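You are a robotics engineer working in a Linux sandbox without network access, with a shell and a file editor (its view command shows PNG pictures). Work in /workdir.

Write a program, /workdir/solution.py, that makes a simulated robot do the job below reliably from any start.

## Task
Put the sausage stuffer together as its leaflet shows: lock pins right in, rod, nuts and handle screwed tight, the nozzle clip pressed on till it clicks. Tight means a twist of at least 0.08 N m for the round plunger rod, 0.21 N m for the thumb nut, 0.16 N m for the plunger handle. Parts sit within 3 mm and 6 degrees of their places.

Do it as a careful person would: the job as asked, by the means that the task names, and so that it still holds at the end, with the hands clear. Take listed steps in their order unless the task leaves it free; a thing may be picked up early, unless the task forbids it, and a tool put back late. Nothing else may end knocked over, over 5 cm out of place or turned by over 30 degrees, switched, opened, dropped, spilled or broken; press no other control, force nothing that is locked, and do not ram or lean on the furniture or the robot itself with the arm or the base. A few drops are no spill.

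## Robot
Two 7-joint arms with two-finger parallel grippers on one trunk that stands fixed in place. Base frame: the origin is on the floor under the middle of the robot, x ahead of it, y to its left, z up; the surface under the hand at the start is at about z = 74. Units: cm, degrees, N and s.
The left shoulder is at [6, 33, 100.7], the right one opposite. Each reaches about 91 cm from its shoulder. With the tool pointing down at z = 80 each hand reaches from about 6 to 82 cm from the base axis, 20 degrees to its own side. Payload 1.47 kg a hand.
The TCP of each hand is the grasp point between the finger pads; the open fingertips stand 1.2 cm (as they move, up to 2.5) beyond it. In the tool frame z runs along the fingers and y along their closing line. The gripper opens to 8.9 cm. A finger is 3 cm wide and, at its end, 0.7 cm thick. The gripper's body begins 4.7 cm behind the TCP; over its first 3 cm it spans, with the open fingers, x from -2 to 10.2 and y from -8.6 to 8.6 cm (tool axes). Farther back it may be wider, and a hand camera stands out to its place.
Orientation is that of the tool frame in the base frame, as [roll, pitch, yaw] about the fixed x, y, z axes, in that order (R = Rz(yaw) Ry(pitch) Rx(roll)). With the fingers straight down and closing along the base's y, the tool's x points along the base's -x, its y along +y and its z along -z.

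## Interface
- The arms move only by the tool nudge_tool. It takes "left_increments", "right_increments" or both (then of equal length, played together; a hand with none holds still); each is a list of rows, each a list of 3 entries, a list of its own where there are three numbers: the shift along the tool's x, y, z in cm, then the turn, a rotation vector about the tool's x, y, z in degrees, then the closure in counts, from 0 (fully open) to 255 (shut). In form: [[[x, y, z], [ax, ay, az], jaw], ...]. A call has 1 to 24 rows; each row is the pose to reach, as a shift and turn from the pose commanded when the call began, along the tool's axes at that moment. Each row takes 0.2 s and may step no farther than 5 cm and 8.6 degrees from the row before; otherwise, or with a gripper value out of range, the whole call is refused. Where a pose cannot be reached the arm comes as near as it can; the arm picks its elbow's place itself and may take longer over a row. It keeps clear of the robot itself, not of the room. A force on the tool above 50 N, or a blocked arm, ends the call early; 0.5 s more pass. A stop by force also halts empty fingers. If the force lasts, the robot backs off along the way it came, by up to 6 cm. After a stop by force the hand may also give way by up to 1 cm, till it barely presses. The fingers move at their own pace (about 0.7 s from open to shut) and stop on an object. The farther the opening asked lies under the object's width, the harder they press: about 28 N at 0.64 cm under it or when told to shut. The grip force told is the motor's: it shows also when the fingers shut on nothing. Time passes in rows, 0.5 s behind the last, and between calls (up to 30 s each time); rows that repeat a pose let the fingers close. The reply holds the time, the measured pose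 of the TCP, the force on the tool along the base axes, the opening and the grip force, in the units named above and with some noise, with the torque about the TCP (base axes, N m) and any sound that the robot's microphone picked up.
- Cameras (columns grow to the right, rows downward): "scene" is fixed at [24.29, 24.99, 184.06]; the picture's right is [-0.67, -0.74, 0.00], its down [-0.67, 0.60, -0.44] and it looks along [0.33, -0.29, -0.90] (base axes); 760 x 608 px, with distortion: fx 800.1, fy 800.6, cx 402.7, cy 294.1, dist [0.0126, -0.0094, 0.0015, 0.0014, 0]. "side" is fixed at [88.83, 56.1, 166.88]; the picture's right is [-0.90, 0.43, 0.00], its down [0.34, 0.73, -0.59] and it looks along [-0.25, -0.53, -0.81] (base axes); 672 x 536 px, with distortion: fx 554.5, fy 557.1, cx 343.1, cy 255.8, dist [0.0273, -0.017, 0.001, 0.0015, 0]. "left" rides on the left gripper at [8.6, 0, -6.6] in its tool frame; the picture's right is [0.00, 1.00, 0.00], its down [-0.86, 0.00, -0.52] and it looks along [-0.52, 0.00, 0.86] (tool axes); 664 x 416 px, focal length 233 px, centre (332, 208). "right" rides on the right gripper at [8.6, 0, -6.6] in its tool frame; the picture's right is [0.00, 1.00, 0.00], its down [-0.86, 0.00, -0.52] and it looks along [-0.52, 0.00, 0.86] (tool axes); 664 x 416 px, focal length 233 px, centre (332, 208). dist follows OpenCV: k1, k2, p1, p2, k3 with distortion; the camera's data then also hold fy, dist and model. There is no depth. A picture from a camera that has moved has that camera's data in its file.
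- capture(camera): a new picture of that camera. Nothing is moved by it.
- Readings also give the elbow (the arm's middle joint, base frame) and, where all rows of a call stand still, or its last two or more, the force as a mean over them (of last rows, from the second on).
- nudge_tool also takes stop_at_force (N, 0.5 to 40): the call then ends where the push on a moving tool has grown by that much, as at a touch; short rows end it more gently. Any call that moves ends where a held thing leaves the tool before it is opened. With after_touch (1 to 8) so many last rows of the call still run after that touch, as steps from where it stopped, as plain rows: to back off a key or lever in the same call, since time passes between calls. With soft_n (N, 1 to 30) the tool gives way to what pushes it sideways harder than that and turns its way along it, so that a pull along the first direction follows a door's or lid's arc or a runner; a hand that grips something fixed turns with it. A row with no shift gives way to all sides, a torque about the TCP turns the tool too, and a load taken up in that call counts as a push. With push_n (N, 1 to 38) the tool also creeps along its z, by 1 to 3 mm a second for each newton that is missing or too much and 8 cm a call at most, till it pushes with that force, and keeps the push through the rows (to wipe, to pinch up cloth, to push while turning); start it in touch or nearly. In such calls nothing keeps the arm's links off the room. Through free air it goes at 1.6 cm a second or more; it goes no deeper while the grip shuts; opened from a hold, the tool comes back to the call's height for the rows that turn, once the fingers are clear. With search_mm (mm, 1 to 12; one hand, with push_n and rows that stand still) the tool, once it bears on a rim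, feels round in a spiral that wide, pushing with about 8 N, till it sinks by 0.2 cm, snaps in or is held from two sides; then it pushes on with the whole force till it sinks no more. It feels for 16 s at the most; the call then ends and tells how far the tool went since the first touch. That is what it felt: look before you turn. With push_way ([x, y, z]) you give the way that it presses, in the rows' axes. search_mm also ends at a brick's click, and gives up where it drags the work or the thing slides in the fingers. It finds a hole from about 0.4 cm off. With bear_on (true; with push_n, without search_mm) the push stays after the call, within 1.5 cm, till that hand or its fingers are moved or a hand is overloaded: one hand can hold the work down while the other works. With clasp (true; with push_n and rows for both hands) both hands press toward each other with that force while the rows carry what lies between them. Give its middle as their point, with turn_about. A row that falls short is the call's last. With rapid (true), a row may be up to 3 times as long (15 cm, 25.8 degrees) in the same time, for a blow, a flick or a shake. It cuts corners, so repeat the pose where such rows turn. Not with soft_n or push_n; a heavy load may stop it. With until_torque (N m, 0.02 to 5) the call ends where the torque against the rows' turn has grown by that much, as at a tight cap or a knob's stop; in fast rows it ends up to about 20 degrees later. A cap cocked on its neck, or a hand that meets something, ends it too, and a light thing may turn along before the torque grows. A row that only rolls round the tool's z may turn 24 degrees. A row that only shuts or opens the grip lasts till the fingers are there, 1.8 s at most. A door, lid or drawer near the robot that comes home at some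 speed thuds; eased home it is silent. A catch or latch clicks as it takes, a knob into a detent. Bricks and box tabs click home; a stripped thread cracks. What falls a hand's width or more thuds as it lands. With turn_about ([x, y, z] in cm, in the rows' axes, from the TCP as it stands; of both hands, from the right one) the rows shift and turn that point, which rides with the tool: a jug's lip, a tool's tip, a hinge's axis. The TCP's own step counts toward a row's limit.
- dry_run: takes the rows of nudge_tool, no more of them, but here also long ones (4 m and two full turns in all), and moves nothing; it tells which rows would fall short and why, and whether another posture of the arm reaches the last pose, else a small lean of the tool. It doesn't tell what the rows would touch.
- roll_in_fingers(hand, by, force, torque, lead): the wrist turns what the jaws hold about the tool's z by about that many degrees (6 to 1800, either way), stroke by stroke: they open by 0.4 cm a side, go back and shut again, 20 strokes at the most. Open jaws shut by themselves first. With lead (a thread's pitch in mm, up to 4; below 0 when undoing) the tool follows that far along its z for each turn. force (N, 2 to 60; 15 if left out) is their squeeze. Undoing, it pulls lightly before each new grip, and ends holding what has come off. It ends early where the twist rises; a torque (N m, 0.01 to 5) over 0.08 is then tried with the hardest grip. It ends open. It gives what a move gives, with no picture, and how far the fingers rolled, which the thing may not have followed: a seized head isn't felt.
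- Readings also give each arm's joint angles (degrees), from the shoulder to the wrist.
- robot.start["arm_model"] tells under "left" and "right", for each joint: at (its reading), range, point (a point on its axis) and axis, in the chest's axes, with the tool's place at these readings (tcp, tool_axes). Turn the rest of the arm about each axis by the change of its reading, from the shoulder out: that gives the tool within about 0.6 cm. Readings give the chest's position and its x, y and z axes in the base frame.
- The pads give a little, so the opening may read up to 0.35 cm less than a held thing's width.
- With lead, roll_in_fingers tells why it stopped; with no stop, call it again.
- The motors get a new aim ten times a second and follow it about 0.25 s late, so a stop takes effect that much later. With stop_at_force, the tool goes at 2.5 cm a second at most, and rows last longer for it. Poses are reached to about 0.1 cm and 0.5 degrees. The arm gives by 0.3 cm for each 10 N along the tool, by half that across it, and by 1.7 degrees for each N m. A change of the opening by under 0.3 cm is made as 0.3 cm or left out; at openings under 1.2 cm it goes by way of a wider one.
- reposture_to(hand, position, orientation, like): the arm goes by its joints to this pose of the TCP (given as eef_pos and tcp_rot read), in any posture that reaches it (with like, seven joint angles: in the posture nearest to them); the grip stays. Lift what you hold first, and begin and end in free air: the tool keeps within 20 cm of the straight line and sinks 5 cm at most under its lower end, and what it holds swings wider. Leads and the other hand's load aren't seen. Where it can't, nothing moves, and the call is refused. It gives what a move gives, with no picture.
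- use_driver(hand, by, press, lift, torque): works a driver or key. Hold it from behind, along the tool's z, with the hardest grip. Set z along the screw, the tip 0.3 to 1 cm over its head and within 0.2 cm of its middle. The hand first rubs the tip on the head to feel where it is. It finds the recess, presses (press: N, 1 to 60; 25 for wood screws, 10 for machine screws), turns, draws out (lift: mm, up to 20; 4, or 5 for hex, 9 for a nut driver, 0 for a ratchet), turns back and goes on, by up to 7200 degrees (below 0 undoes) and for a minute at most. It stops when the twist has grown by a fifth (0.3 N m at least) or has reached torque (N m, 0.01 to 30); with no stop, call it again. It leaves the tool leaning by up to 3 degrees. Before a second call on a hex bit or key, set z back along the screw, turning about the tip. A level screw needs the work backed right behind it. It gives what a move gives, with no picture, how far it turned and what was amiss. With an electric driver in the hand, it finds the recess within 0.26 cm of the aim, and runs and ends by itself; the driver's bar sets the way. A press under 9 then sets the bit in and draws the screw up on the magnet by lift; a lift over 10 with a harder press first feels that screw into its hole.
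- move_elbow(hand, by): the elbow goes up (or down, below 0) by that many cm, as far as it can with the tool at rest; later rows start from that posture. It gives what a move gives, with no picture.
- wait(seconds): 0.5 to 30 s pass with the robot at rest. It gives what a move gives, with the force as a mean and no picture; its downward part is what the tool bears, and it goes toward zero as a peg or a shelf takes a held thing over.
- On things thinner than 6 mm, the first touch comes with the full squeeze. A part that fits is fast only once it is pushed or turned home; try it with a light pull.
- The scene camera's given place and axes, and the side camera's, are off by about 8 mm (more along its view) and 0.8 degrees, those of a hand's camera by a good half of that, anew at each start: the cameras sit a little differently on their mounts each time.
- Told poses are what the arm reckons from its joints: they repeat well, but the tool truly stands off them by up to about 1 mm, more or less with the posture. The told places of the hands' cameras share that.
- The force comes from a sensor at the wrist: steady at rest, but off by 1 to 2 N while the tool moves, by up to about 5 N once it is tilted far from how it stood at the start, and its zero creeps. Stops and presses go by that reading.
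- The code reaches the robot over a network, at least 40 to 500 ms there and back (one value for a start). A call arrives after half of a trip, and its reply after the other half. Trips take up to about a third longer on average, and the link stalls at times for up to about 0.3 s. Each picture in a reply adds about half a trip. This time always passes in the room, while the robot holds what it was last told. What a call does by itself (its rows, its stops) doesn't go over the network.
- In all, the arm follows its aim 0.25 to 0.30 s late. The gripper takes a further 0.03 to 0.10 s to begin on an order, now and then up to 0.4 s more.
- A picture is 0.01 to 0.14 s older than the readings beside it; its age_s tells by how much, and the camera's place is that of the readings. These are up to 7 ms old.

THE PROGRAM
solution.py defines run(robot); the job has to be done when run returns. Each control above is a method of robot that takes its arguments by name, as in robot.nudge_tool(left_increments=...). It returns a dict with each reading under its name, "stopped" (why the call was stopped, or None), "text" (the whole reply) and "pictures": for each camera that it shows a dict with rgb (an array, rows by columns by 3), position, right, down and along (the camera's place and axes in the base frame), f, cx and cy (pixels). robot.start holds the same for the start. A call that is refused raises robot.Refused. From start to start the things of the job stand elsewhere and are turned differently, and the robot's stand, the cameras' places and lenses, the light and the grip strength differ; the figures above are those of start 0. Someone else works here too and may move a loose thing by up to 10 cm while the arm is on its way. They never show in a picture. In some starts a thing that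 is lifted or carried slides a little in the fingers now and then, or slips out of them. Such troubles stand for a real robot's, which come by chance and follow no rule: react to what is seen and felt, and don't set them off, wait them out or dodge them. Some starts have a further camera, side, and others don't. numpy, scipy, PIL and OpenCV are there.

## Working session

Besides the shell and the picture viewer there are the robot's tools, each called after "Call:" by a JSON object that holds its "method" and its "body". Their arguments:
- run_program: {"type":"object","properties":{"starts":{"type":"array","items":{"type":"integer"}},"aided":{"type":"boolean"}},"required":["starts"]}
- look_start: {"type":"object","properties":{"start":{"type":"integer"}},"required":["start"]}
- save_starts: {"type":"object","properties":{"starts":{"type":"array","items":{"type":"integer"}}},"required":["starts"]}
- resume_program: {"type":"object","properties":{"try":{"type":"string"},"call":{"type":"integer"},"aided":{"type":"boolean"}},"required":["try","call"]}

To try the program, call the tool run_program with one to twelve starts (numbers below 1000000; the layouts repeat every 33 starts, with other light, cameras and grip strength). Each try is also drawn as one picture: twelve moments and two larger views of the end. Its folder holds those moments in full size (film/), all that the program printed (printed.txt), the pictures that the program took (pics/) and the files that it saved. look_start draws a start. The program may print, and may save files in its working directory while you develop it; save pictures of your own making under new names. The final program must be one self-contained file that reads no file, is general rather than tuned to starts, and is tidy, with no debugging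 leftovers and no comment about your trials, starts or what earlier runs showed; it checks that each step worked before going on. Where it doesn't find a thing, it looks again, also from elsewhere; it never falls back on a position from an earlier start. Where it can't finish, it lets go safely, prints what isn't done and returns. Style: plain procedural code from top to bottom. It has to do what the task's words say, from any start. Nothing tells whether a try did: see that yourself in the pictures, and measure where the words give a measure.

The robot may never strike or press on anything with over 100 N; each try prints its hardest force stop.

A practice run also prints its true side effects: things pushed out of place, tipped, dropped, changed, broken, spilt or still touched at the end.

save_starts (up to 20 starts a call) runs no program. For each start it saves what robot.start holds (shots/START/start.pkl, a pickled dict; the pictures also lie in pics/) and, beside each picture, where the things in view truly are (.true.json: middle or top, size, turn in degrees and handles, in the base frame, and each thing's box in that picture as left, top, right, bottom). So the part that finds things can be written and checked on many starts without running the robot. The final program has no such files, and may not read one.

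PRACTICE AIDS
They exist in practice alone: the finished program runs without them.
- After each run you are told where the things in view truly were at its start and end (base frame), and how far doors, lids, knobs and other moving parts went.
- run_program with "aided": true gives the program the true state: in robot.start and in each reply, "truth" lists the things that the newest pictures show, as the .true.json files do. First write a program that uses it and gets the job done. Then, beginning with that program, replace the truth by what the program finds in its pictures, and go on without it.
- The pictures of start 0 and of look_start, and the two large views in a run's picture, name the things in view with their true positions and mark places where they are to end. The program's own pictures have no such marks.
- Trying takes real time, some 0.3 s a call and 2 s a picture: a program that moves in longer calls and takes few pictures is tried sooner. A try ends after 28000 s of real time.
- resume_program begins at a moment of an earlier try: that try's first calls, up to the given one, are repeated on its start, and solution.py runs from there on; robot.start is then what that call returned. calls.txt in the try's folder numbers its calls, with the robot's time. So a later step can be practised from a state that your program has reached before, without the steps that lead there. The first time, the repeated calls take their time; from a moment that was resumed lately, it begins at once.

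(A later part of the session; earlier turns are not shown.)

```bash
cd /workdir && ls src dev tmp | head -120 && wc -l src/* && cat src/00_head.py src/10_geom.py src/20_parts.py
```

```text
dev:
a.py
b.py
build.py
c.py
col.py
common.py
dims.py
e.py
exp1.py
exp2.py
fake.py
hooks.py
k.py
l.sh
lib.py
m.py
meas.py
meas1.py
meas2.py
models0.py
sub.py
tr.py
truthpose.py
v.py
x0.py

src:
00_head.py
10_geom.py
20_parts.py
25_arm.py
30_vision.py
40_motion.py
50_sight.py
60_grasp.py
65_survey.py
70_handling.py
80_steps.py
90_run.py

tmp:
D.pkl
a.png
b.png
f1.py
f2.py
r1.py
r2.py
r3.py
r4.py
t1.py
t2.py
t3.py
t4.py
t5.py
t6.py
t7.py
t8.py
w1.py
w2.py
w3.py
   17 src/00_head.py
  218 src/10_geom.py
   98 src/20_parts.py
  153 src/25_arm.py
  152 src/30_vision.py
  228 src/40_motion.py
  113 src/50_sight.py
  221 src/60_grasp.py
   53 src/65_survey.py
  237 src/70_handling.py
  267 src/80_steps.py
   48 src/90_run.py
 1805 total
"""Assemble the sausage stuffer in the order of its leaflet.

Every part is described by a few boxes and tubes. The hand cameras find the parts by
fitting these shapes to the edges in their pictures, and the same shapes keep the
hands and arms clear of things. Units: cm, degrees, N. Poses are 4 x 4 matrices.
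"""
import contextlib
import functools
import itertools

import cv2
import numpy as np
from scipy.spatial.transform import Rotation

HANDS = ("left", "right")
OTHER = {"left": "right", "right": "left"}
X, Y, Z = np.eye(3)


# ---------------------------------------------------------------- poses

def shift(x=0.0, y=0.0, z=0.0):
    pose = np.eye(4)
    pose[:3, 3] = x, y, z
    return pose


def turn(x=0.0, y=0.0, z=0.0):
    """The pose that turns by a rotation vector."""
    pose = np.eye(4)
    angle = np.sqrt(x * x + y * y + z * z)
    if angle > 1e-9:
        cross = np.array([[0, -z, y], [z, 0, -x], [-y, x, 0]]) / angle
        angle = np.radians(angle)
        pose[:3, :3] += np.sin(angle) * cross + (1 - np.cos(angle)) * cross @ cross
    return pose


def inverse(pose):
    back = np.eye(4)
    back[:3, :3] = pose[:3, :3].T
    back[:3, 3] = -pose[:3, :3].T @ pose[:3, 3]
    return back


def apply(pose, points):
    return np.asarray(points, float) @ pose[:3, :3].T + pose[:3, 3]


def stepped(pose, step):
    """A pose after a shift and a turn, six numbers along its own axes."""
    return pose @ shift(*step[:3]) @ turn(*step[3:])


def step_between(start, end):
    change = inverse(start) @ end
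    return np.r_[change[:3, 3], Rotation.from_matrix(change[:3, :3]).as_rotvec(degrees=True)]


def unit(vectors):
    vectors = np.asarray(vectors, float)
    return vectors / (np.linalg.norm(vectors, axis=-1, keepdims=True) + 1e-12)


def aimed(place, z, x):
    """The pose at a place whose z axis is given and whose x axis is as near to x as can be."""
    pose = shift(*place)
    y = unit(np.cross(z, x))
    pose[:3, :3] = np.c_[np.cross(y, unit(z)), y, unit(z)]
    return pose


def heading(vector):
    return np.degrees(np.arctan2(vector[1], vector[0]))


def wrapped(angle, period=360.0):
    return (angle + period / 2) % period - period / 2


def ramp(values, zero, one):
    return np.clip((values - zero) / (one - zero), 0, 1)


def angle_between(one, two):
    return np.degrees(np.arccos(np.clip(unit(one) @ unit(two), -1, 1)))


# ---------------------------------------------------------------- shapes
# A shape holds points on its edges and the solids it is made of. An edge point is a row of
# place, tangent, the normals of its two faces, the radius of its rounding, and its colour.
# A solid is a row of its inverse pose, half sizes, outer radius and bore radius.

STEEL, RED, YELLOW, BLUE, BLACK, WHITE = range(6)
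EDGE_STEP = 0.3


def edge_rows(place, tangent, first, second, radius, colour):
    rows = np.zeros((len(place), 14))
    rows[:, 0:3], rows[:, 3:6], rows[:, 6:9], rows[:, 9:12] = place, tangent, first, second
    rows[:, 12], rows[:, 13] = radius, colour
    return rows


def straight_edge(start, end, first, second, radius, colour):
    start, end = np.array(start, float), np.array(end, float)
    count = max(2, int(np.linalg.norm(end - start) / EDGE_STEP))
    share = (np.arange(count)[:, None] + 0.5) / count
    radius = np.interp(share[:, 0], (0, 1), np.broadcast_to(radius, 2))
    return edge_rows(start + share * (end - start), unit(end - start), first, second, radius, colour)


def round_edge(radius, height, first, second, colour):
    """A circle about z between two faces whose normals rise from the outward direction by these angles."""
    count = max(14, int(2 * np.pi * radius / EDGE_STEP))
    angle = np.arange(count) * 2 * np.pi / count
    out = np.c_[np.cos(angle), np.sin(angle), np.zeros(count)]
    normals = [np.cos(rise) * out + np.sin(rise) * Z for rise in np.radians([first, second])]
    return edge_rows(radius * out + height * Z, np.cross(Z, out), *normals, 0, colour)


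def shape(edges, middle=None, half=None, radius=99.0, bore=0.0):
    solids = np.zeros((0, 17))
    if half is not None:
        solids = np.r_[shift(*-np.array(middle, float))[:3].ravel(), half, radius, bore][None]
    return {"edges": np.vstack(edges) if edges else np.zeros((0, 14)), "solids": solids}


def box(xs, ys, zs, colour=None, bevel=0.0):
    """A box between these limits. Without a colour it only takes up room."""
    limits = np.sort(np.array([xs, ys, zs], float))
    middle, half = limits.mean(1), np.diff(limits)[:, 0] / 2
    edges = []
    for along, one, two in itertools.product(range(3) if colour is not None else (), (-1, 1), (-1, 1)):
        axes = np.roll(np.eye(3), -along, 0) * [[1], [one], [two]]
        corner, reach = middle + (axes[1] + axes[2]) * (half - bevel), axes[0] * (half - bevel)
        edges.append(straight_edge(corner - reach, corner + reach, axes[1], axes[2], bevel, colour))
    return shape(edges, middle, half - 0.3 * bevel)


def tube(radius, low, high, colour=None, bore=0.0, top=None, chamfer=0.0):
    """A cylinder about z; with top, a cone that ends at that radius."""
    top, neck = radius if top is None else top, high - chamfer
    edges = []
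    if colour is not None:
        edges = [round_edge(radius, low, 0, -90, colour), round_edge(top, neck, 0, 45 if chamfer else 90, colour),
                 straight_edge(low * Z, neck * Z, 0, 0, (radius, top), colour), straight_edge(neck * Z, low * Z, 0, 0, (top, radius), colour)]
        edges += [round_edge(top - chamfer, high, 45, 90, colour)] if chamfer else []
        edges += [round_edge(bore, low, 180, -90, colour), round_edge(bore, high, 180, 90, colour)] if bore else []
    least = min(radius, top)
    body = shape(edges, (low + neck) / 2 * Z, (least, least, (neck - low) / 2), least, bore)
    return joined(body, tube(top - chamfer, neck - chamfer, high, bore=bore)) if chamfer else body


def hexagon(flats, low, high, colour):
    """A six-sided prism about z with two corners on the y axis."""
    edges = []
    for angle in range(0, 360, 60):
        spin, side = turn(z=angle), flats / 2 / np.sqrt(3)
        face, next_face = spin[:3, 0], turn(z=angle + 60)[:3, 0]
        a, b, c, d = apply(spin, [(flats / 2, y, z) for z in (low, high) for y in (-side, side)])
        edges += [straight_edge(a, b, face, (0, 0, -1), 0, colour), straight_edge(c, d, face, (0, 0, 1), 0, colour),
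                  straight_edge(b, d, face, next_face, 0, colour)]
    return shape(edges, (0, 0, (low + high) / 2), (flats / 2, flats / 2, (high - low) / 2), flats / 2)


def spot(radius, height=0.0, face=1):
    """The rim of a hole or a round mark on a face that looks along face * z."""
    return shape([round_edge(radius, height, 90 * face, 90 * face, STEEL)])


def patch(xs, ys, height):
    """The rim of a square hole or a label on a face that looks along z."""
    corners = [(xs[i], ys[j], height) for i, j in ((0, 0), (1, 0), (1, 1), (0, 1))]
    return shape([straight_edge(corners[k - 1], corners[k], (0, 0, 1), (0, 0, 1), 0, STEEL) for k in range(4)])


def moved_solids(solids, pose):
    solids = solids.copy()
    solids[:, :12] = (solids[:, :12].reshape(-1, 3, 4) @ inverse(pose)).reshape(-1, 12)
    return solids


def moved(model, pose):
    edges = model["edges"].copy()
    edges[:, :12] = (edges[:, :12].reshape(-1, 4, 3) @ pose[:3, :3].T).reshape(-1, 12)
    edges[:, :3] += pose[:3, 3]
    return {"edges": edges, "solids": moved_solids(model["solids"], pose)}


def joined(*models):
    return {key: np.vstack([model[key] for model in models]) for key in ("edges", "solids")}


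def into_solids(solids, points):
    frames = solids[:, :12].reshape(-1, 3, 4)
    return frames[:, :, :3] @ np.asarray(points, float).T + frames[:, :, 3:]


def distances(solids, points):
    """How far each solid is from each point; below zero where the point is inside."""
    local = into_solids(solids, points)
    radial = np.hypot(local[:, 0], local[:, 1])
    x, y, z = (np.abs(local) - solids[:, 12:15, None]).transpose(1, 0, 2)
    is_tube, bore = solids[:, 15, None] < 99, np.where(solids[:, 16, None] > 0, solids[:, 16, None], -99)
    x, y = np.where(is_tube, np.maximum(radial - solids[:, 15, None], bore - radial), x), np.where(is_tube, -99, y)
    return np.sqrt(np.maximum(x, 0) ** 2 + np.maximum(y, 0) ** 2 + np.maximum(z, 0) ** 2) + np.minimum(np.maximum(np.maximum(x, y), z), 0)


def gap(solids, balls):
    """The least room, up to 4 cm, between the solids and balls given as rows of centre and radius."""
    middle = balls[:, :3].mean(0)
    size = (np.linalg.norm(balls[:, :3] - middle, axis=1) + balls[:, 3]).max()
    near = solids[distances(solids, [middle])[:, 0] < size + 4]
    return (distances(near, balls[:, :3]) - balls[:, 3]).min(initial=4.0)


def hidden(solids, eye, points, margin=0.04, beyond=1.0):
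    """Which sight lines from the eye to the points pass through a solid."""
    if not len(solids) or not len(points):
        return np.zeros(len(points), bool)
    start = into_solids(solids, [eye])
    way = into_solids(solids, points) - start + 1e-9
    half = solids[:, 12:15, None] - margin
    one, two = (-half - start) / way, (half - start) / way
    enter = np.maximum(np.minimum(one, two).max(1), 0)
    leave = np.minimum(np.maximum(one, two).min(1), beyond)
    flat = way[:, 0] ** 2 + way[:, 1] ** 2
    middle = -(start[:, 0] * way[:, 0] + start[:, 1] * way[:, 1]) / flat
    miss = start[:, 0] ** 2 + start[:, 1] ** 2 - middle ** 2 * flat
    outer = np.sqrt(np.maximum((solids[:, 15, None] - margin) ** 2 - miss, 0) / flat)
    inner = np.sqrt(np.maximum((solids[:, 16, None] + margin) ** 2 - miss, 0) / flat)
    enter, leave = np.maximum(enter, middle - outer), np.minimum(leave, middle + outer)
    in_bore = (solids[:, 16, None] > 0) & (enter > middle - inner) & (leave < middle + inner)
    return ((enter < leave) & ~in_bore).any(0)


# ---------------------------------------------------------------- the kit
# Each part's axes lie as the base's do once it is fitted: z up, x away from the nozzle.

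BENCH = 74.0
FORWARD, BACKWARD = turn(y=90), turn(y=-90)
SIDES = (1, -1)


def both_sides(model):
    return joined(model, moved(model, turn(z=180)))


def base_shape():
    pieces = [box((-6.6, 6.6), (-10.8, 10.8), (0.24, 1.5), RED, 0.55), box((-6.6, 6.6), (-10.8, 10.8), (0, 1.0)),
              tube(4.7, 1.5, 6.0, RED), tube(4.0, 6.0, 7.4, STEEL, chamfer=0.21), spot(1.07, 7.4),
              patch((-6.1, -4.46), (-9.12, -4.08), 1.5), box((-5.0, -4.0), (-2.39, 2.39), (1.5, 5.7), RED),
              moved(spot(0.86, 5.0), shift(z=3.8) @ BACKWARD)]
    socket = joined(box((-1.2, 1.2), (-1.2, 1.2), (1.5, 4.8), RED), patch((-0.73, 0.73), (-0.73, 0.73), 4.8),
                    moved(spot(0.31, 1.2), shift(z=3.6) @ BACKWARD))
    for side in SIDES:
        pieces += [moved(socket, shift(y=8.2 * side)), box((-6.0, -5.52), (1.25 * side, 2.39 * side), (1.5, 5.7), RED),
                   box((-5.52, -5.0), (1.9 * side, 2.39 * side), (1.5, 5.7), RED)]
    return joined(*pieces)


def rack_shape():
    cup = joined(box((-1.37, 1.37), (-1.37, 1.37), (0.8, 4.0), STEEL), patch((-0.84, 0.84), (-0.84, 0.84), 4.0))
    return joined(box((-3.44, 3.44), (-7.45, 7.45), (0, 0.8), STEEL), *(moved(cup, shift(y=y)) for y in (-5, 0, 5)))


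SHAPES = {
    "base": base_shape(),
    "gasket": tube(4.72, 0, 0.58, YELLOW, bore=4.09),
    "piston": joined(tube(3.96, 0.05, 0.98, WHITE), tube(3.25, 0.98, 2.0, WHITE, chamfer=0.17), tube(1.2, 2.0, 3.37, WHITE),
                     tube(0.25, 3.37, 4.55, STEEL)),
    "seal": tube(4.0, 0, 0.78, BLUE, bore=3.33),
    "rod": joined(tube(0.7, 0, 11.4, STEEL), tube(0.25, 11.4, 12.7, STEEL)),
    "barrel": tube(4.35, 0, 10.0, STEEL, bore=4.07),
    "post": joined(box((-0.7, 0.7), (-0.7, 0.7), (0, 16.45), STEEL), tube(0.37, 16.45, 19.05, STEEL),
                   both_sides(moved(spot(0.3, 0.7), shift(z=2.1) @ BACKWARD))),
    "pin": moved(joined(hexagon(1.63, 0, 2.0, YELLOW), tube(0.2, 2.0, 5.0, STEEL)), FORWARD),
    "crossbar": joined(box((-1.6, 1.6), (-9.8, 9.8), (0, 1.38), RED, 0.06), spot(0.8, 1.38),
                       both_sides(moved(spot(0.5, 1.38), shift(y=8.2)))),
    "nut": joined(tube(1.47, 0.55, 1.77, BLACK), tube(0.94, 0, 0.55, BLACK), spot(0.41, 1.77), spot(0.41, 0, -1)),
    "handle": joined(box((-1.02, 1.02), (-4.75, 4.75), (1.42, 3.14), BLACK, 0.4), tube(1.08, 0, 1.42, BLACK), spot(0.31, 0, -1),
                     both_sides(box((-1.0, 1.0), (2.93, 4.75), (0, 1.42), BLACK, 0.48))),
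    "nozzle": moved(joined(tube(1.8, 0, 0.42, WHITE), tube(1.18, 0.42, 9.22, WHITE, top=0.835), spot(0.65, 9.22)), BACKWARD),
    "clip": joined(box((-0.69, 0.69), (-2.95, 2.95), (0, 1.38), BLACK, 0.14), both_sides(box((-0.66, 0.66), (2.49, 2.95), (-1.39, 0), BLACK))),
    "rack": rack_shape(),
    "leaflet": joined(moved(box((0, 0.4), (-21, 21), (0, 30), WHITE), turn(y=25)), box((6, 20), (-21, 21), (0, 13))),
    "unknown": joined(box((28, 100), (-54, 54), (0, 22)), box((74, 100), (-35, 35), (0, 32))),
    "rails": both_sides(box((1.3, 2.1), (-11.0, 11.0), (0, 1.2))),
    "cradle": joined(box((-7.7, 0.3), (-2.0, 2.0), (0, 0.6)), *(box((x - 0.4, x + 0.4), (-1.8, 1.8), (0, 2.6)) for x in (-1.1, -6.9))),
}

SEATS = {
    "base": np.eye(4), "gasket": shift(z=6.0), "piston": shift(z=7.4), "seal": shift(z=8.4), "rod": shift(z=10.8), "barrel": shift(z=6.58),
    "post 1": shift(0, 8.2, 1.5), "post 2": shift(0, -8.2, 1.5), "pin 1": shift(-3.2, 8.2, 3.6), "pin 2": shift(-3.2, -8.2, 3.6),
    "crossbar": shift(z=17.95), "nut 1": shift(0, 8.2, 19.33), "nut 2": shift(0, -8.2, 19.33), "handle": shift(z=22.2),
    "nozzle": shift(-5.05, 0, 3.8), "clip": shift(-5.48, 0, 5.76),
}

ROUND = [turn(z=angle) for angle in range(0, 360, 15)]
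TWO_WAYS = [np.eye(4), turn(z=180)]
SYMMETRIES = {"gasket": ROUND, "piston": ROUND, "seal": ROUND, "rod": ROUND, "barrel": ROUND, "nut": ROUND, "base": ROUND,
              "post": TWO_WAYS, "crossbar": TWO_WAYS, "handle": TWO_WAYS, "clip": TWO_WAYS,
              "pin": [turn(x=angle) for angle in range(0, 360, 60)], "nozzle": [turn(x=angle) for angle in range(0, 360, 30)]}

# The ways in which a part can lie on the bench, as rotation vectors, the handiest first.
RESTS = {"rod": [(0, 90, 0)], "post": [(0, 90, 0)], "nozzle": [(0, -6, 0), (0, 90, 0)],
         "handle": [(0, 0, 0), (0, 90, 0), (0, 180, 0)], "clip": [(0, 90, 0), (0, 0, 0), (0, 180, 0)],
         "nut": [(0, 0, 0), (0, 90, 0), (0, 180, 0)], "barrel": [(0, 0, 0), (0, 90, 0)], "crossbar": [(0, 0, 0), (0, 90, 0)],
         "piston": [(0, 0, 0), (0, 143, 0)]}


def kind_of(name):
    return name.split()[0]


def shape_of(name):
    return SHAPES[kind_of(name)]


def middle_of(name):
    edges = shape_of(name)["edges"][:, :3]
    return (edges.min(0) + edges.max(0)) / 2


def resting(name, pose):
    """The pose of a part that is turned so and lies on the bench with its middle over the origin."""
    middle = apply(pose, middle_of(name))
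    return shift(-middle[0], -middle[1], BENCH - apply(pose, part_skin(kind_of(name))[:, :3])[:, 2].min()) @ pose


def rests_of(name):
    return [resting(name, turn(*angles)) for angles in RESTS.get(kind_of(name), [(0, 0, 0)])]
```

```bash
cd /workdir && cat src/25_arm.py src/30_vision.py
```

```text
# ---------------------------------------------------------------- the arms

SHOULDERS = {"left": np.array([6.0, 33.0, 100.7]), "right": np.array([6.0, -33.0, 100.7])}
SIGNS = {"left": np.array([-1, 1, -1, 1, -1, 1, -1]), "right": np.ones(7)}
LOWEST, HIGHEST = np.array([-175, -116, -175, -3, -175, -95, -175]), np.array([175, 118, 175, 181, 175, 178, 175])
UPPER_ARM, FOREARM, WRIST, FLANGE = np.array([(5.25, 0, 29.3), (-7.75, 0, 34.25), (-7.6, 0, 9.7), (0, 0, 14.97)])
ELBOW_BALLS = np.array([(0, 0, 0, 6.5), (0, -8, 0, 5), (-3.5, -4.5, 5, 5), (-7.75, -1, 10, 5.2), (-7.75, 0, 15, 5), (-7.75, 0, 20, 4.8)])
WRIST_BALLS = np.array([(0, -3.5, -10, 4.4), (0, -6, -5, 4.2), (0, -6, 0, 4.5), (0, 0, 0, 6)])
WIDEST = 8.88
DOWN = turn(y=180)
ROOM = {}        # the y of the wall on the right, and the solids of that wall, the bench and the robot's trunk


def set_wall(y):
    solids = joined(box((15, 140), (-120, 120), (40, BENCH)), box((36, 140), (y - 30, y), (40, 200)), box((-30, 14), (-14, 14), (40, 150)))["solids"]
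    ROOM.update(wall=y, solids=solids)


def about_y(angles):
    return Rotation.from_rotvec(np.outer(angles, (0, 1, 0)), degrees=True).as_matrix()


def about_z(angles):
    return Rotation.from_rotvec(np.outer(angles, (0, 0, 1)), degrees=True).as_matrix()


def forward(hand, postures):
    """For rows of joint angles: the tool's poses, and balls that cover the arm from the elbow to the wrist."""
    q = (np.atleast_2d(postures) * SIGNS[hand]).T
    axes = about_z(q[0]) @ about_y(q[1]) @ about_z(q[2])
    elbows = SHOULDERS[hand] + axes @ UPPER_ARM
    axes = axes @ about_y(q[3])
    wrists = elbows + axes @ FOREARM
    mirror = (1, SIGNS[hand][0], 1)
    near = elbows[:, :, None] + axes @ (ELBOW_BALLS[:, :3] * mirror).T
    axes = axes @ about_z(q[4])
    far = wrists[:, :, None] + axes @ (WRIST_BALLS[:, :3] * mirror).T
    balls = np.tile(np.vstack([ELBOW_BALLS, WRIST_BALLS]), (len(axes), 1, 1))
    balls[:, :, :3] = np.dstack([near, far]).transpose(0, 2, 1)
    axes = axes @ about_y(q[5])
    tools = np.tile(np.eye(4), (len(axes), 1, 1))
    tools[:, :3, 3], tools[:, :3, :3] = wrists + axes @ (WRIST + FLANGE), axes @ about_z(q[6] + 180)
    return tools, balls


def wall_room(hand, postures):
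    """How far the arm stays from the wall on the right."""
    balls = forward(hand, postures)[1]
    return (balls[:, :, 1] - balls[:, :, 3]).min(1) - ROOM["wall"]


def spare_reach(hand, tool):
    """How much farther the arm could stretch at this pose of the tool."""
    x, y, z = apply(inverse(tool), SHOULDERS[hand])
    return np.linalg.norm(UPPER_ARM) + np.linalg.norm(FOREARM) - np.hypot(z + WRIST[2] + FLANGE[2], np.hypot(x, y) + WRIST[0])


def postures_for(hand, tool):
    """Rows of joint angles that give this pose, one set for each angle of the last joint."""
    last = np.tile(np.arange(-172.0, 173, 2), 2)
    branch = np.repeat((1, -1), len(last) // 2)
    palm = tool[:3, :3] @ about_z(180 - last)
    wrist = tool[:3, 3] - SHOULDERS[hand] - palm @ (WRIST + FLANGE)
    upper, fore = np.linalg.norm(UPPER_ARM), np.linalg.norm(FOREARM)
    cosine = ((wrist ** 2).sum(1) - upper ** 2 - fore ** 2) / (2 * upper * fore)
    bend = np.degrees(np.arccos(np.clip(cosine, -1, 1))) + angle_between(UPPER_ARM, FOREARM)
    local = about_y(-bend) @ UPPER_ARM + FOREARM
    hinge = palm[:, :, 1]
    level = wrist - hinge * (wrist * hinge).sum(1, keepdims=True)
    along = local[:, 2] / np.linalg.norm(level, axis=1)
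    fine = (abs(cosine) < 1) & (abs(along) < 1)
    if not fine.any():
        return np.zeros((0, 7))
    last, branch, palm, wrist, bend, local, hinge, level, along = (
        values[fine] for values in (last, branch, palm, wrist, bend, local, hinge, level, along))
    z = along[:, None] * unit(level) + (branch * np.sqrt(1 - along ** 2))[:, None] * np.cross(hinge, unit(level))
    x = (wrist - local[:, 2:] * z) / local[:, :1]
    elbow = np.stack([x, np.cross(z, x), z], axis=2)
    top, end = elbow @ about_y(-bend), elbow.transpose(0, 2, 1) @ palm
    rest = np.c_[bend, np.degrees([np.arctan2(-end[:, 0, 1], end[:, 1, 1]), np.arctan2(-end[:, 2, 0], end[:, 2, 2])]).T, last]
    rows = np.vstack([np.c_[np.degrees([np.arctan2(s * top[:, 1, 2], s * top[:, 0, 2]), s * np.arccos(np.clip(top[:, 2, 2], -1, 1)),
                                        np.arctan2(s * top[:, 2, 1], -s * top[:, 2, 0])]).T, rest] for s in SIDES]) * SIGNS[hand]
    return rows[((rows > LOWEST + 3) & (rows < HIGHEST - 3)).all(1)]


def strain(hand, postures):
    """How awkward postures are: twisted, near a joint's stop, nearly straight or near the wall."""
    margin = np.minimum(postures - LOWEST, HIGHEST - postures)
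    beside = wall_room(hand, postures) if len(postures) else np.zeros(0)
    twist = (postures[:, 2] / 45) ** 2 + (postures[:, 0] / 110) ** 2 + (postures[:, 4] / 110) ** 2
    return twist + 2 * (ramp(margin, 30, 5) ** 2).sum(1) + 3 * ramp(postures[:, 3], 60, 25) ** 2 + np.where(
        beside < 2, np.inf, 3 * ramp(beside, 6, 2) ** 2)


def fingertip(width):
    """How far the fingertips stand beyond the TCP."""
    return np.sqrt(5.5 ** 2 - (width / 2 - 0.9) ** 2) - 3.0


def pad_shape(width):
    y, tip = width / 2, fingertip(width)
    return both_sides(joined(box((-1.5, 1.5), (y, y + 0.7), (tip - 4, tip)), box((-0.8, 0.8), (y + 0.6, y + 1.3), (tip - 4, tip - 0.9))))


def linkage_shape(width):
    y, tip = width / 2, fingertip(width)
    return both_sides(joined(box((-1.45, 1.45), (y + 0.2, y + 1.9), (tip - 5.2, tip - 3.8)), box((-1.2, 1.2), (y, y + 3.4), (tip - 7, tip - 5.2)),
                             box((-0.7, 0.7), (y + 2, y + 5.2), (tip - 8.6, tip - 6.3))))


HOUSING = joined(box((-2.4, 2.9), (-5.1, 5.1), (-8.2, -4.85)), box((-3.7, 3.5), (-5.1, 5.1), (-15, -8.2)),
                 box((-5.6, -3.2), (-1.7, 1.7), (-11.8, -8.2)))
CAMERA = joined(box((7.1, 10.6), (-1.2, 1.2), (-9.9, -6.7)), box((3.5, 7.5), (-0.5, 0.5), (-12.6, -9.2)))


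def skin(model, step, margin=0.0):
    """Balls all over a shape's surface, as rows of centre and radius."""
    points = []
    for solid in model["solids"]:
        xs, ys, zs = (np.linspace(-half, half, int(2 * half / step) + 2) for half in solid[12:15])
        if solid[15] < 99:
            angles = np.linspace(0, 2 * np.pi, int(6 * solid[15] / step) + 4, endpoint=False)
            grid = np.array([(solid[15] * np.cos(angle), solid[15] * np.sin(angle), z) for angle in angles for z in zs])
        else:
            grid = np.array(list(itertools.product(xs, ys, zs)))
            grid = grid[(abs(grid) > solid[12:15] - 1e-6).any(1)]
        points.append(apply(inverse(solid[:12].reshape(3, 4)), grid))
    points = np.vstack(points)
    return np.c_[points, np.full(len(points), margin)]


HOUSING_SKIN = np.vstack([skin(HOUSING, 2.1, 0.6), skin(CAMERA, 1.8, 0.5), [(0, 0, z, 5.5) for z in (-18, -22, -26)]])


@functools.lru_cache(maxsize=None)
def finger_skin(width):
    return np.vstack([skin(pad_shape(width), 0.9), skin(linkage_shape(width), 1.5, 0.3)])


@functools.lru_cache(maxsize=None)
def linkage_skin(width):
    return np.vstack([skin(linkage_shape(width), 4, 0.3), skin(joined(HOUSING, CAMERA), 9, 0.6)])


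@functools.lru_cache(maxsize=None)
def part_skin(kind):
    return skin(SHAPES[kind], 1.0)


def placed(balls, pose):
    return np.c_[apply(pose, balls[:, :3]), balls[:, 3]]


# ---------------------------------------------------------------- pictures
# A view holds a hand camera's picture, the tool's pose and the opening when it was taken.

MOUNT = shift(8.62, 0, -6.6) @ turn(y=-31.1) @ turn(z=90)
mounts = {hand: MOUNT for hand in HANDS}
wood_tints = {}


def tints(rgb):
    """Red over green, green over blue and brightness, all as logarithms."""
    logs = np.log(cv2.GaussianBlur(rgb.astype(np.float32), (0, 0), 0.6) + 6)
    return logs[..., 0] - logs[..., 1], logs[..., 1] - logs[..., 2], logs[..., 1]


def learn_wood(hand, picture):
    """The bench fills most of the first picture; all colours are judged against it."""
    warm, yellow, _ = (plane[40:230, 130:530].ravel() for plane in tints(picture["rgb"]))
    tint = np.median(warm), np.median(yellow)
    for width in (0.15, 0.1, 0.06):
        near = np.hypot(warm - tint[0], yellow - tint[1]) < width
        tint = np.median(warm[near]), np.median(yellow[near])
    wood_tints[hand] = tint


def colour_maps(hand, rgb):
    """For each colour of the kit, how much each pixel looks like it."""
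    warm, yellow, light = tints(rgb)
    warm, yellow = warm - wood_tints[hand][0], yellow - wood_tints[hand][1]
    wood = (np.hypot(warm, yellow) < 0.11).astype(np.float32)
    level = np.median(light[wood > 0]) if wood.sum() > 500 else np.percentile(light, 70)
    total, weight = (cv2.resize(cv2.GaussianBlur(cv2.resize(plane, (42, 26), interpolation=cv2.INTER_AREA), (0, 0), 3),
                                wood.shape[::-1]) for plane in (wood * light, wood))
    light = light - (total + 0.05 * level) / (weight + 0.05)
    red = ramp(warm, 0.15, 0.55) * ramp(yellow, 0.4, 0.15)
    blue = ramp(-warm - yellow, 0.7, 1.2)
    black = ramp(-light - yellow, 0.6, 1.3) * ramp(warm, 0.3, 0.12) * (1 - blue)
    white = ramp(-yellow, 0.1, 0.26) * ramp(light, -0.35, 0.05) * ramp(warm, 0.15, 0) * (1 - blue)
    return np.dstack([0 * red, red, ramp(yellow, 0.15, 0.65), blue, black, white]).astype(np.float32)


def make_view(hand, picture, tool, width):
    rgb = cv2.GaussianBlur(picture["rgb"].astype(np.float32), (0, 0), 0.5)
    shades = np.dstack([rgb.mean(2), 1.6 * (rgb[..., 0] - rgb[..., 1]), 1.6 * (rgb[..., 1] - rgb[..., 2])])
    return {"hand": hand, "tool": tool, "width": width, "shades": shades, "colours": colour_maps(hand, picture["rgb"]),
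            "f": picture["f"], "centre": np.array([picture["cx"], picture["cy"]]) - 0.5}


def camera_of(view):
    return view["tool"] @ mounts[view["hand"]]


def pixels_of(view, seen):
    """The pixels of points that are given in the camera's axes."""
    return view["centre"] + view["f"] * seen[..., :2] / np.maximum(seen[..., 2:], 0.1)


def sample(image, pixels):
    flat = pixels.reshape(len(pixels), -1, 2).astype(np.float32)
    values = cv2.remap(image, flat, None, cv2.INTER_LINEAR, borderMode=cv2.BORDER_REPLICATE)
    return values.reshape(pixels.shape[:-1] + image.shape[2:])


def outline(view, model, pose, others, camera=None, thin=1):
    """The model's edge points that the camera can see, with their outward normals in the picture."""
    into_camera = inverse(camera_of(view) if camera is None else camera) @ pose
    eye = inverse(into_camera)[:3, 3]
    edges = model["edges"][::thin]
    sight = unit(eye - edges[:, :3])
    first, second = (edges[:, 6:9] * sight).sum(1), (edges[:, 9:12] * sight).sum(1)
    smooth = ~edges[:, 6:12].any(1)
    rim = smooth | ((first > 0) != (second > 0))
    keep = rim | ((np.minimum(first, second) > 0.15) & (edges[:, 12] < 0.12))
    edges, sight, rim, smooth = edges[keep], sight[keep], rim[keep], smooth[keep]
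    faces = edges[:, 6:9] + edges[:, 9:12]
    out = unit(np.cross(edges[:, 3:6], sight))
    out[(out * faces).sum(1) < 0] *= -1
    square = np.cross(edges[:, 3:6], np.cross(eye - edges[:, :3], edges[:, 3:6]))
    lean = np.minimum(edges[:, 12:13] / np.linalg.norm(square, axis=1, keepdims=True), 0.99)
    out = np.sqrt(1 - lean ** 2) * out + lean * unit(square)
    points = edges[:, :3] + edges[:, 12:13] * np.where(rim[:, None], out, unit(faces))
    seen = apply(into_camera, points)
    pixels = pixels_of(view, seen)
    along = pixels_of(view, apply(into_camera, points + 0.01 * edges[:, 3:6])) - pixels
    normals = unit(along[:, ::-1] * (1, -1))
    normals[(normals * (pixels_of(view, apply(into_camera, points + 0.01 * out)) - pixels)).sum(1) < 0] *= -1
    keep = (seen[:, 2] > 1) & (pixels > 4).all(1) & (pixels < np.array(view["shades"].shape[1::-1]) - 5).all(1)
    keep &= np.linalg.norm(np.cross(edges[:, 3:6], sight), axis=1) > 0.25
    keep[keep] = ~hidden(model["solids"], eye, points[keep] + 0.03 * sight[keep])
    keep[keep] = ~hidden(moved_solids(others, inverse(pose)), eye, points[keep] + 0.2 * sight[keep], margin=-0.03)
    free = rim.copy()
    free[keep] &= ~hidden(model["solids"], eye, points[keep] + 0.12 * out[keep], beyond=3)
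    return {"points": points[keep], "pixels": pixels[keep], "normals": normals[keep], "free": free[keep],
            "colour": np.where(free, edges[:, 13], STEEL)[keep].astype(int)}


def match_edges(view, edge, reach):
    """For each edge point, where along its normal the picture has an edge, and how clear that is."""
    offsets = np.arange(-reach - 2, reach + 2.1, 0.5)
    across = edge["normals"][:, None, ::-1] * (1, -1)
    line = edge["pixels"][:, None] + offsets[:, None] * edge["normals"][:, None]
    shades = sum(sample(view["shades"], line + side * across) for side in (-1.2, 0, 1.2)) / 3
    slope = np.linalg.norm(shades[:, 2:] - shades[:, :-2], axis=2)
    peak = (slope[:, 3:-3] >= slope[:, 2:-4]) & (slope[:, 3:-3] > slope[:, 4:-2])
    sharp = slope[:, 3:-3] - 0.35 * (slope[:, :-6] + slope[:, 6:])
    clear = np.maximum(sharp, 0) / (shades[:, 4:-4, 0] + 12)
    clear = clear / (clear + 0.06)
    for colour in set(edge["colour"]) - {STEEL}:
        rows = edge["colour"] == colour
        likeness = sample(np.ascontiguousarray(view["colours"][..., colour]), line[rows])
        clear[rows] *= 0.3 + 0.9 * np.clip(likeness[:, :-8] - likeness[:, 8:], -0.2, 0.8)
    best = (peak * clear * np.exp(-0.5 * (offsets[4:-4] / reach) ** 2)).argmax(1)
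    rows = np.arange(len(best))
    before, at, after = (slope[rows, best + k] for k in (2, 3, 4))
    fine = np.clip(0.25 * (after - before) / np.maximum(2 * at - before - after, 1e-6), -0.25, 0.25)
    return offsets[4:-4][best] + fine, (peak * clear)[rows, best]


def fit(scenes, spread, reaches, first=0.0):
    """Find the numbers that bring modelled edges onto the pictured ones.

    scenes(numbers) lists (view, camera, model, pose, other solids); the numbers are expected
    within their spread of zero. Returns them, the share of edges met, and their count.
    """
    spread = np.asarray(spread, float)
    numbers, share, count = first + np.zeros(len(spread)), 0.0, 0
    for reach in reaches:
        now = scenes(numbers)
        nudged = [scenes(numbers + 1e-3 * row) for row in np.eye(len(spread))]
        slopes, misses, weights = [], [], []
        for index, (view, camera, model, pose, others) in enumerate(now):
            edge = outline(view, model, pose, others, camera)
            if len(edge["points"]) < 4:
                continue
            miss, clear = match_edges(view, edge, reach)
            moves = [pixels_of(view, apply(inverse(scene[index][1]) @ scene[index][3], edge["points"])) - edge["pixels"]
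                     for scene in nudged]
            slopes.append((np.array(moves) * edge["normals"]).sum(2).T / 1e-3)
            misses.append(miss)
            weights.append(clear ** 2)
        if not slopes:
            return numbers, 0.0, 0
        slopes, misses, weights = np.vstack(slopes), np.hstack(misses), np.hstack(weights)
        step = np.zeros(len(spread))
        for scale in np.linspace(reach, max(0.5, reach / 5), 5):
            trust = weights / (1 + ((misses - slopes @ step) / scale) ** 2) ** 2
            step = np.linalg.solve((slopes.T * trust) @ slopes + np.diag(spread ** -2), slopes.T @ (trust * misses) - numbers / spread ** 2)
        numbers = numbers + step
        share = np.mean(ramp(np.sqrt(weights), 0.15, 0.5) * ramp(abs(misses - slopes @ step), 1.6, 0.8))
        count = len(misses)
    return numbers, share, count
```

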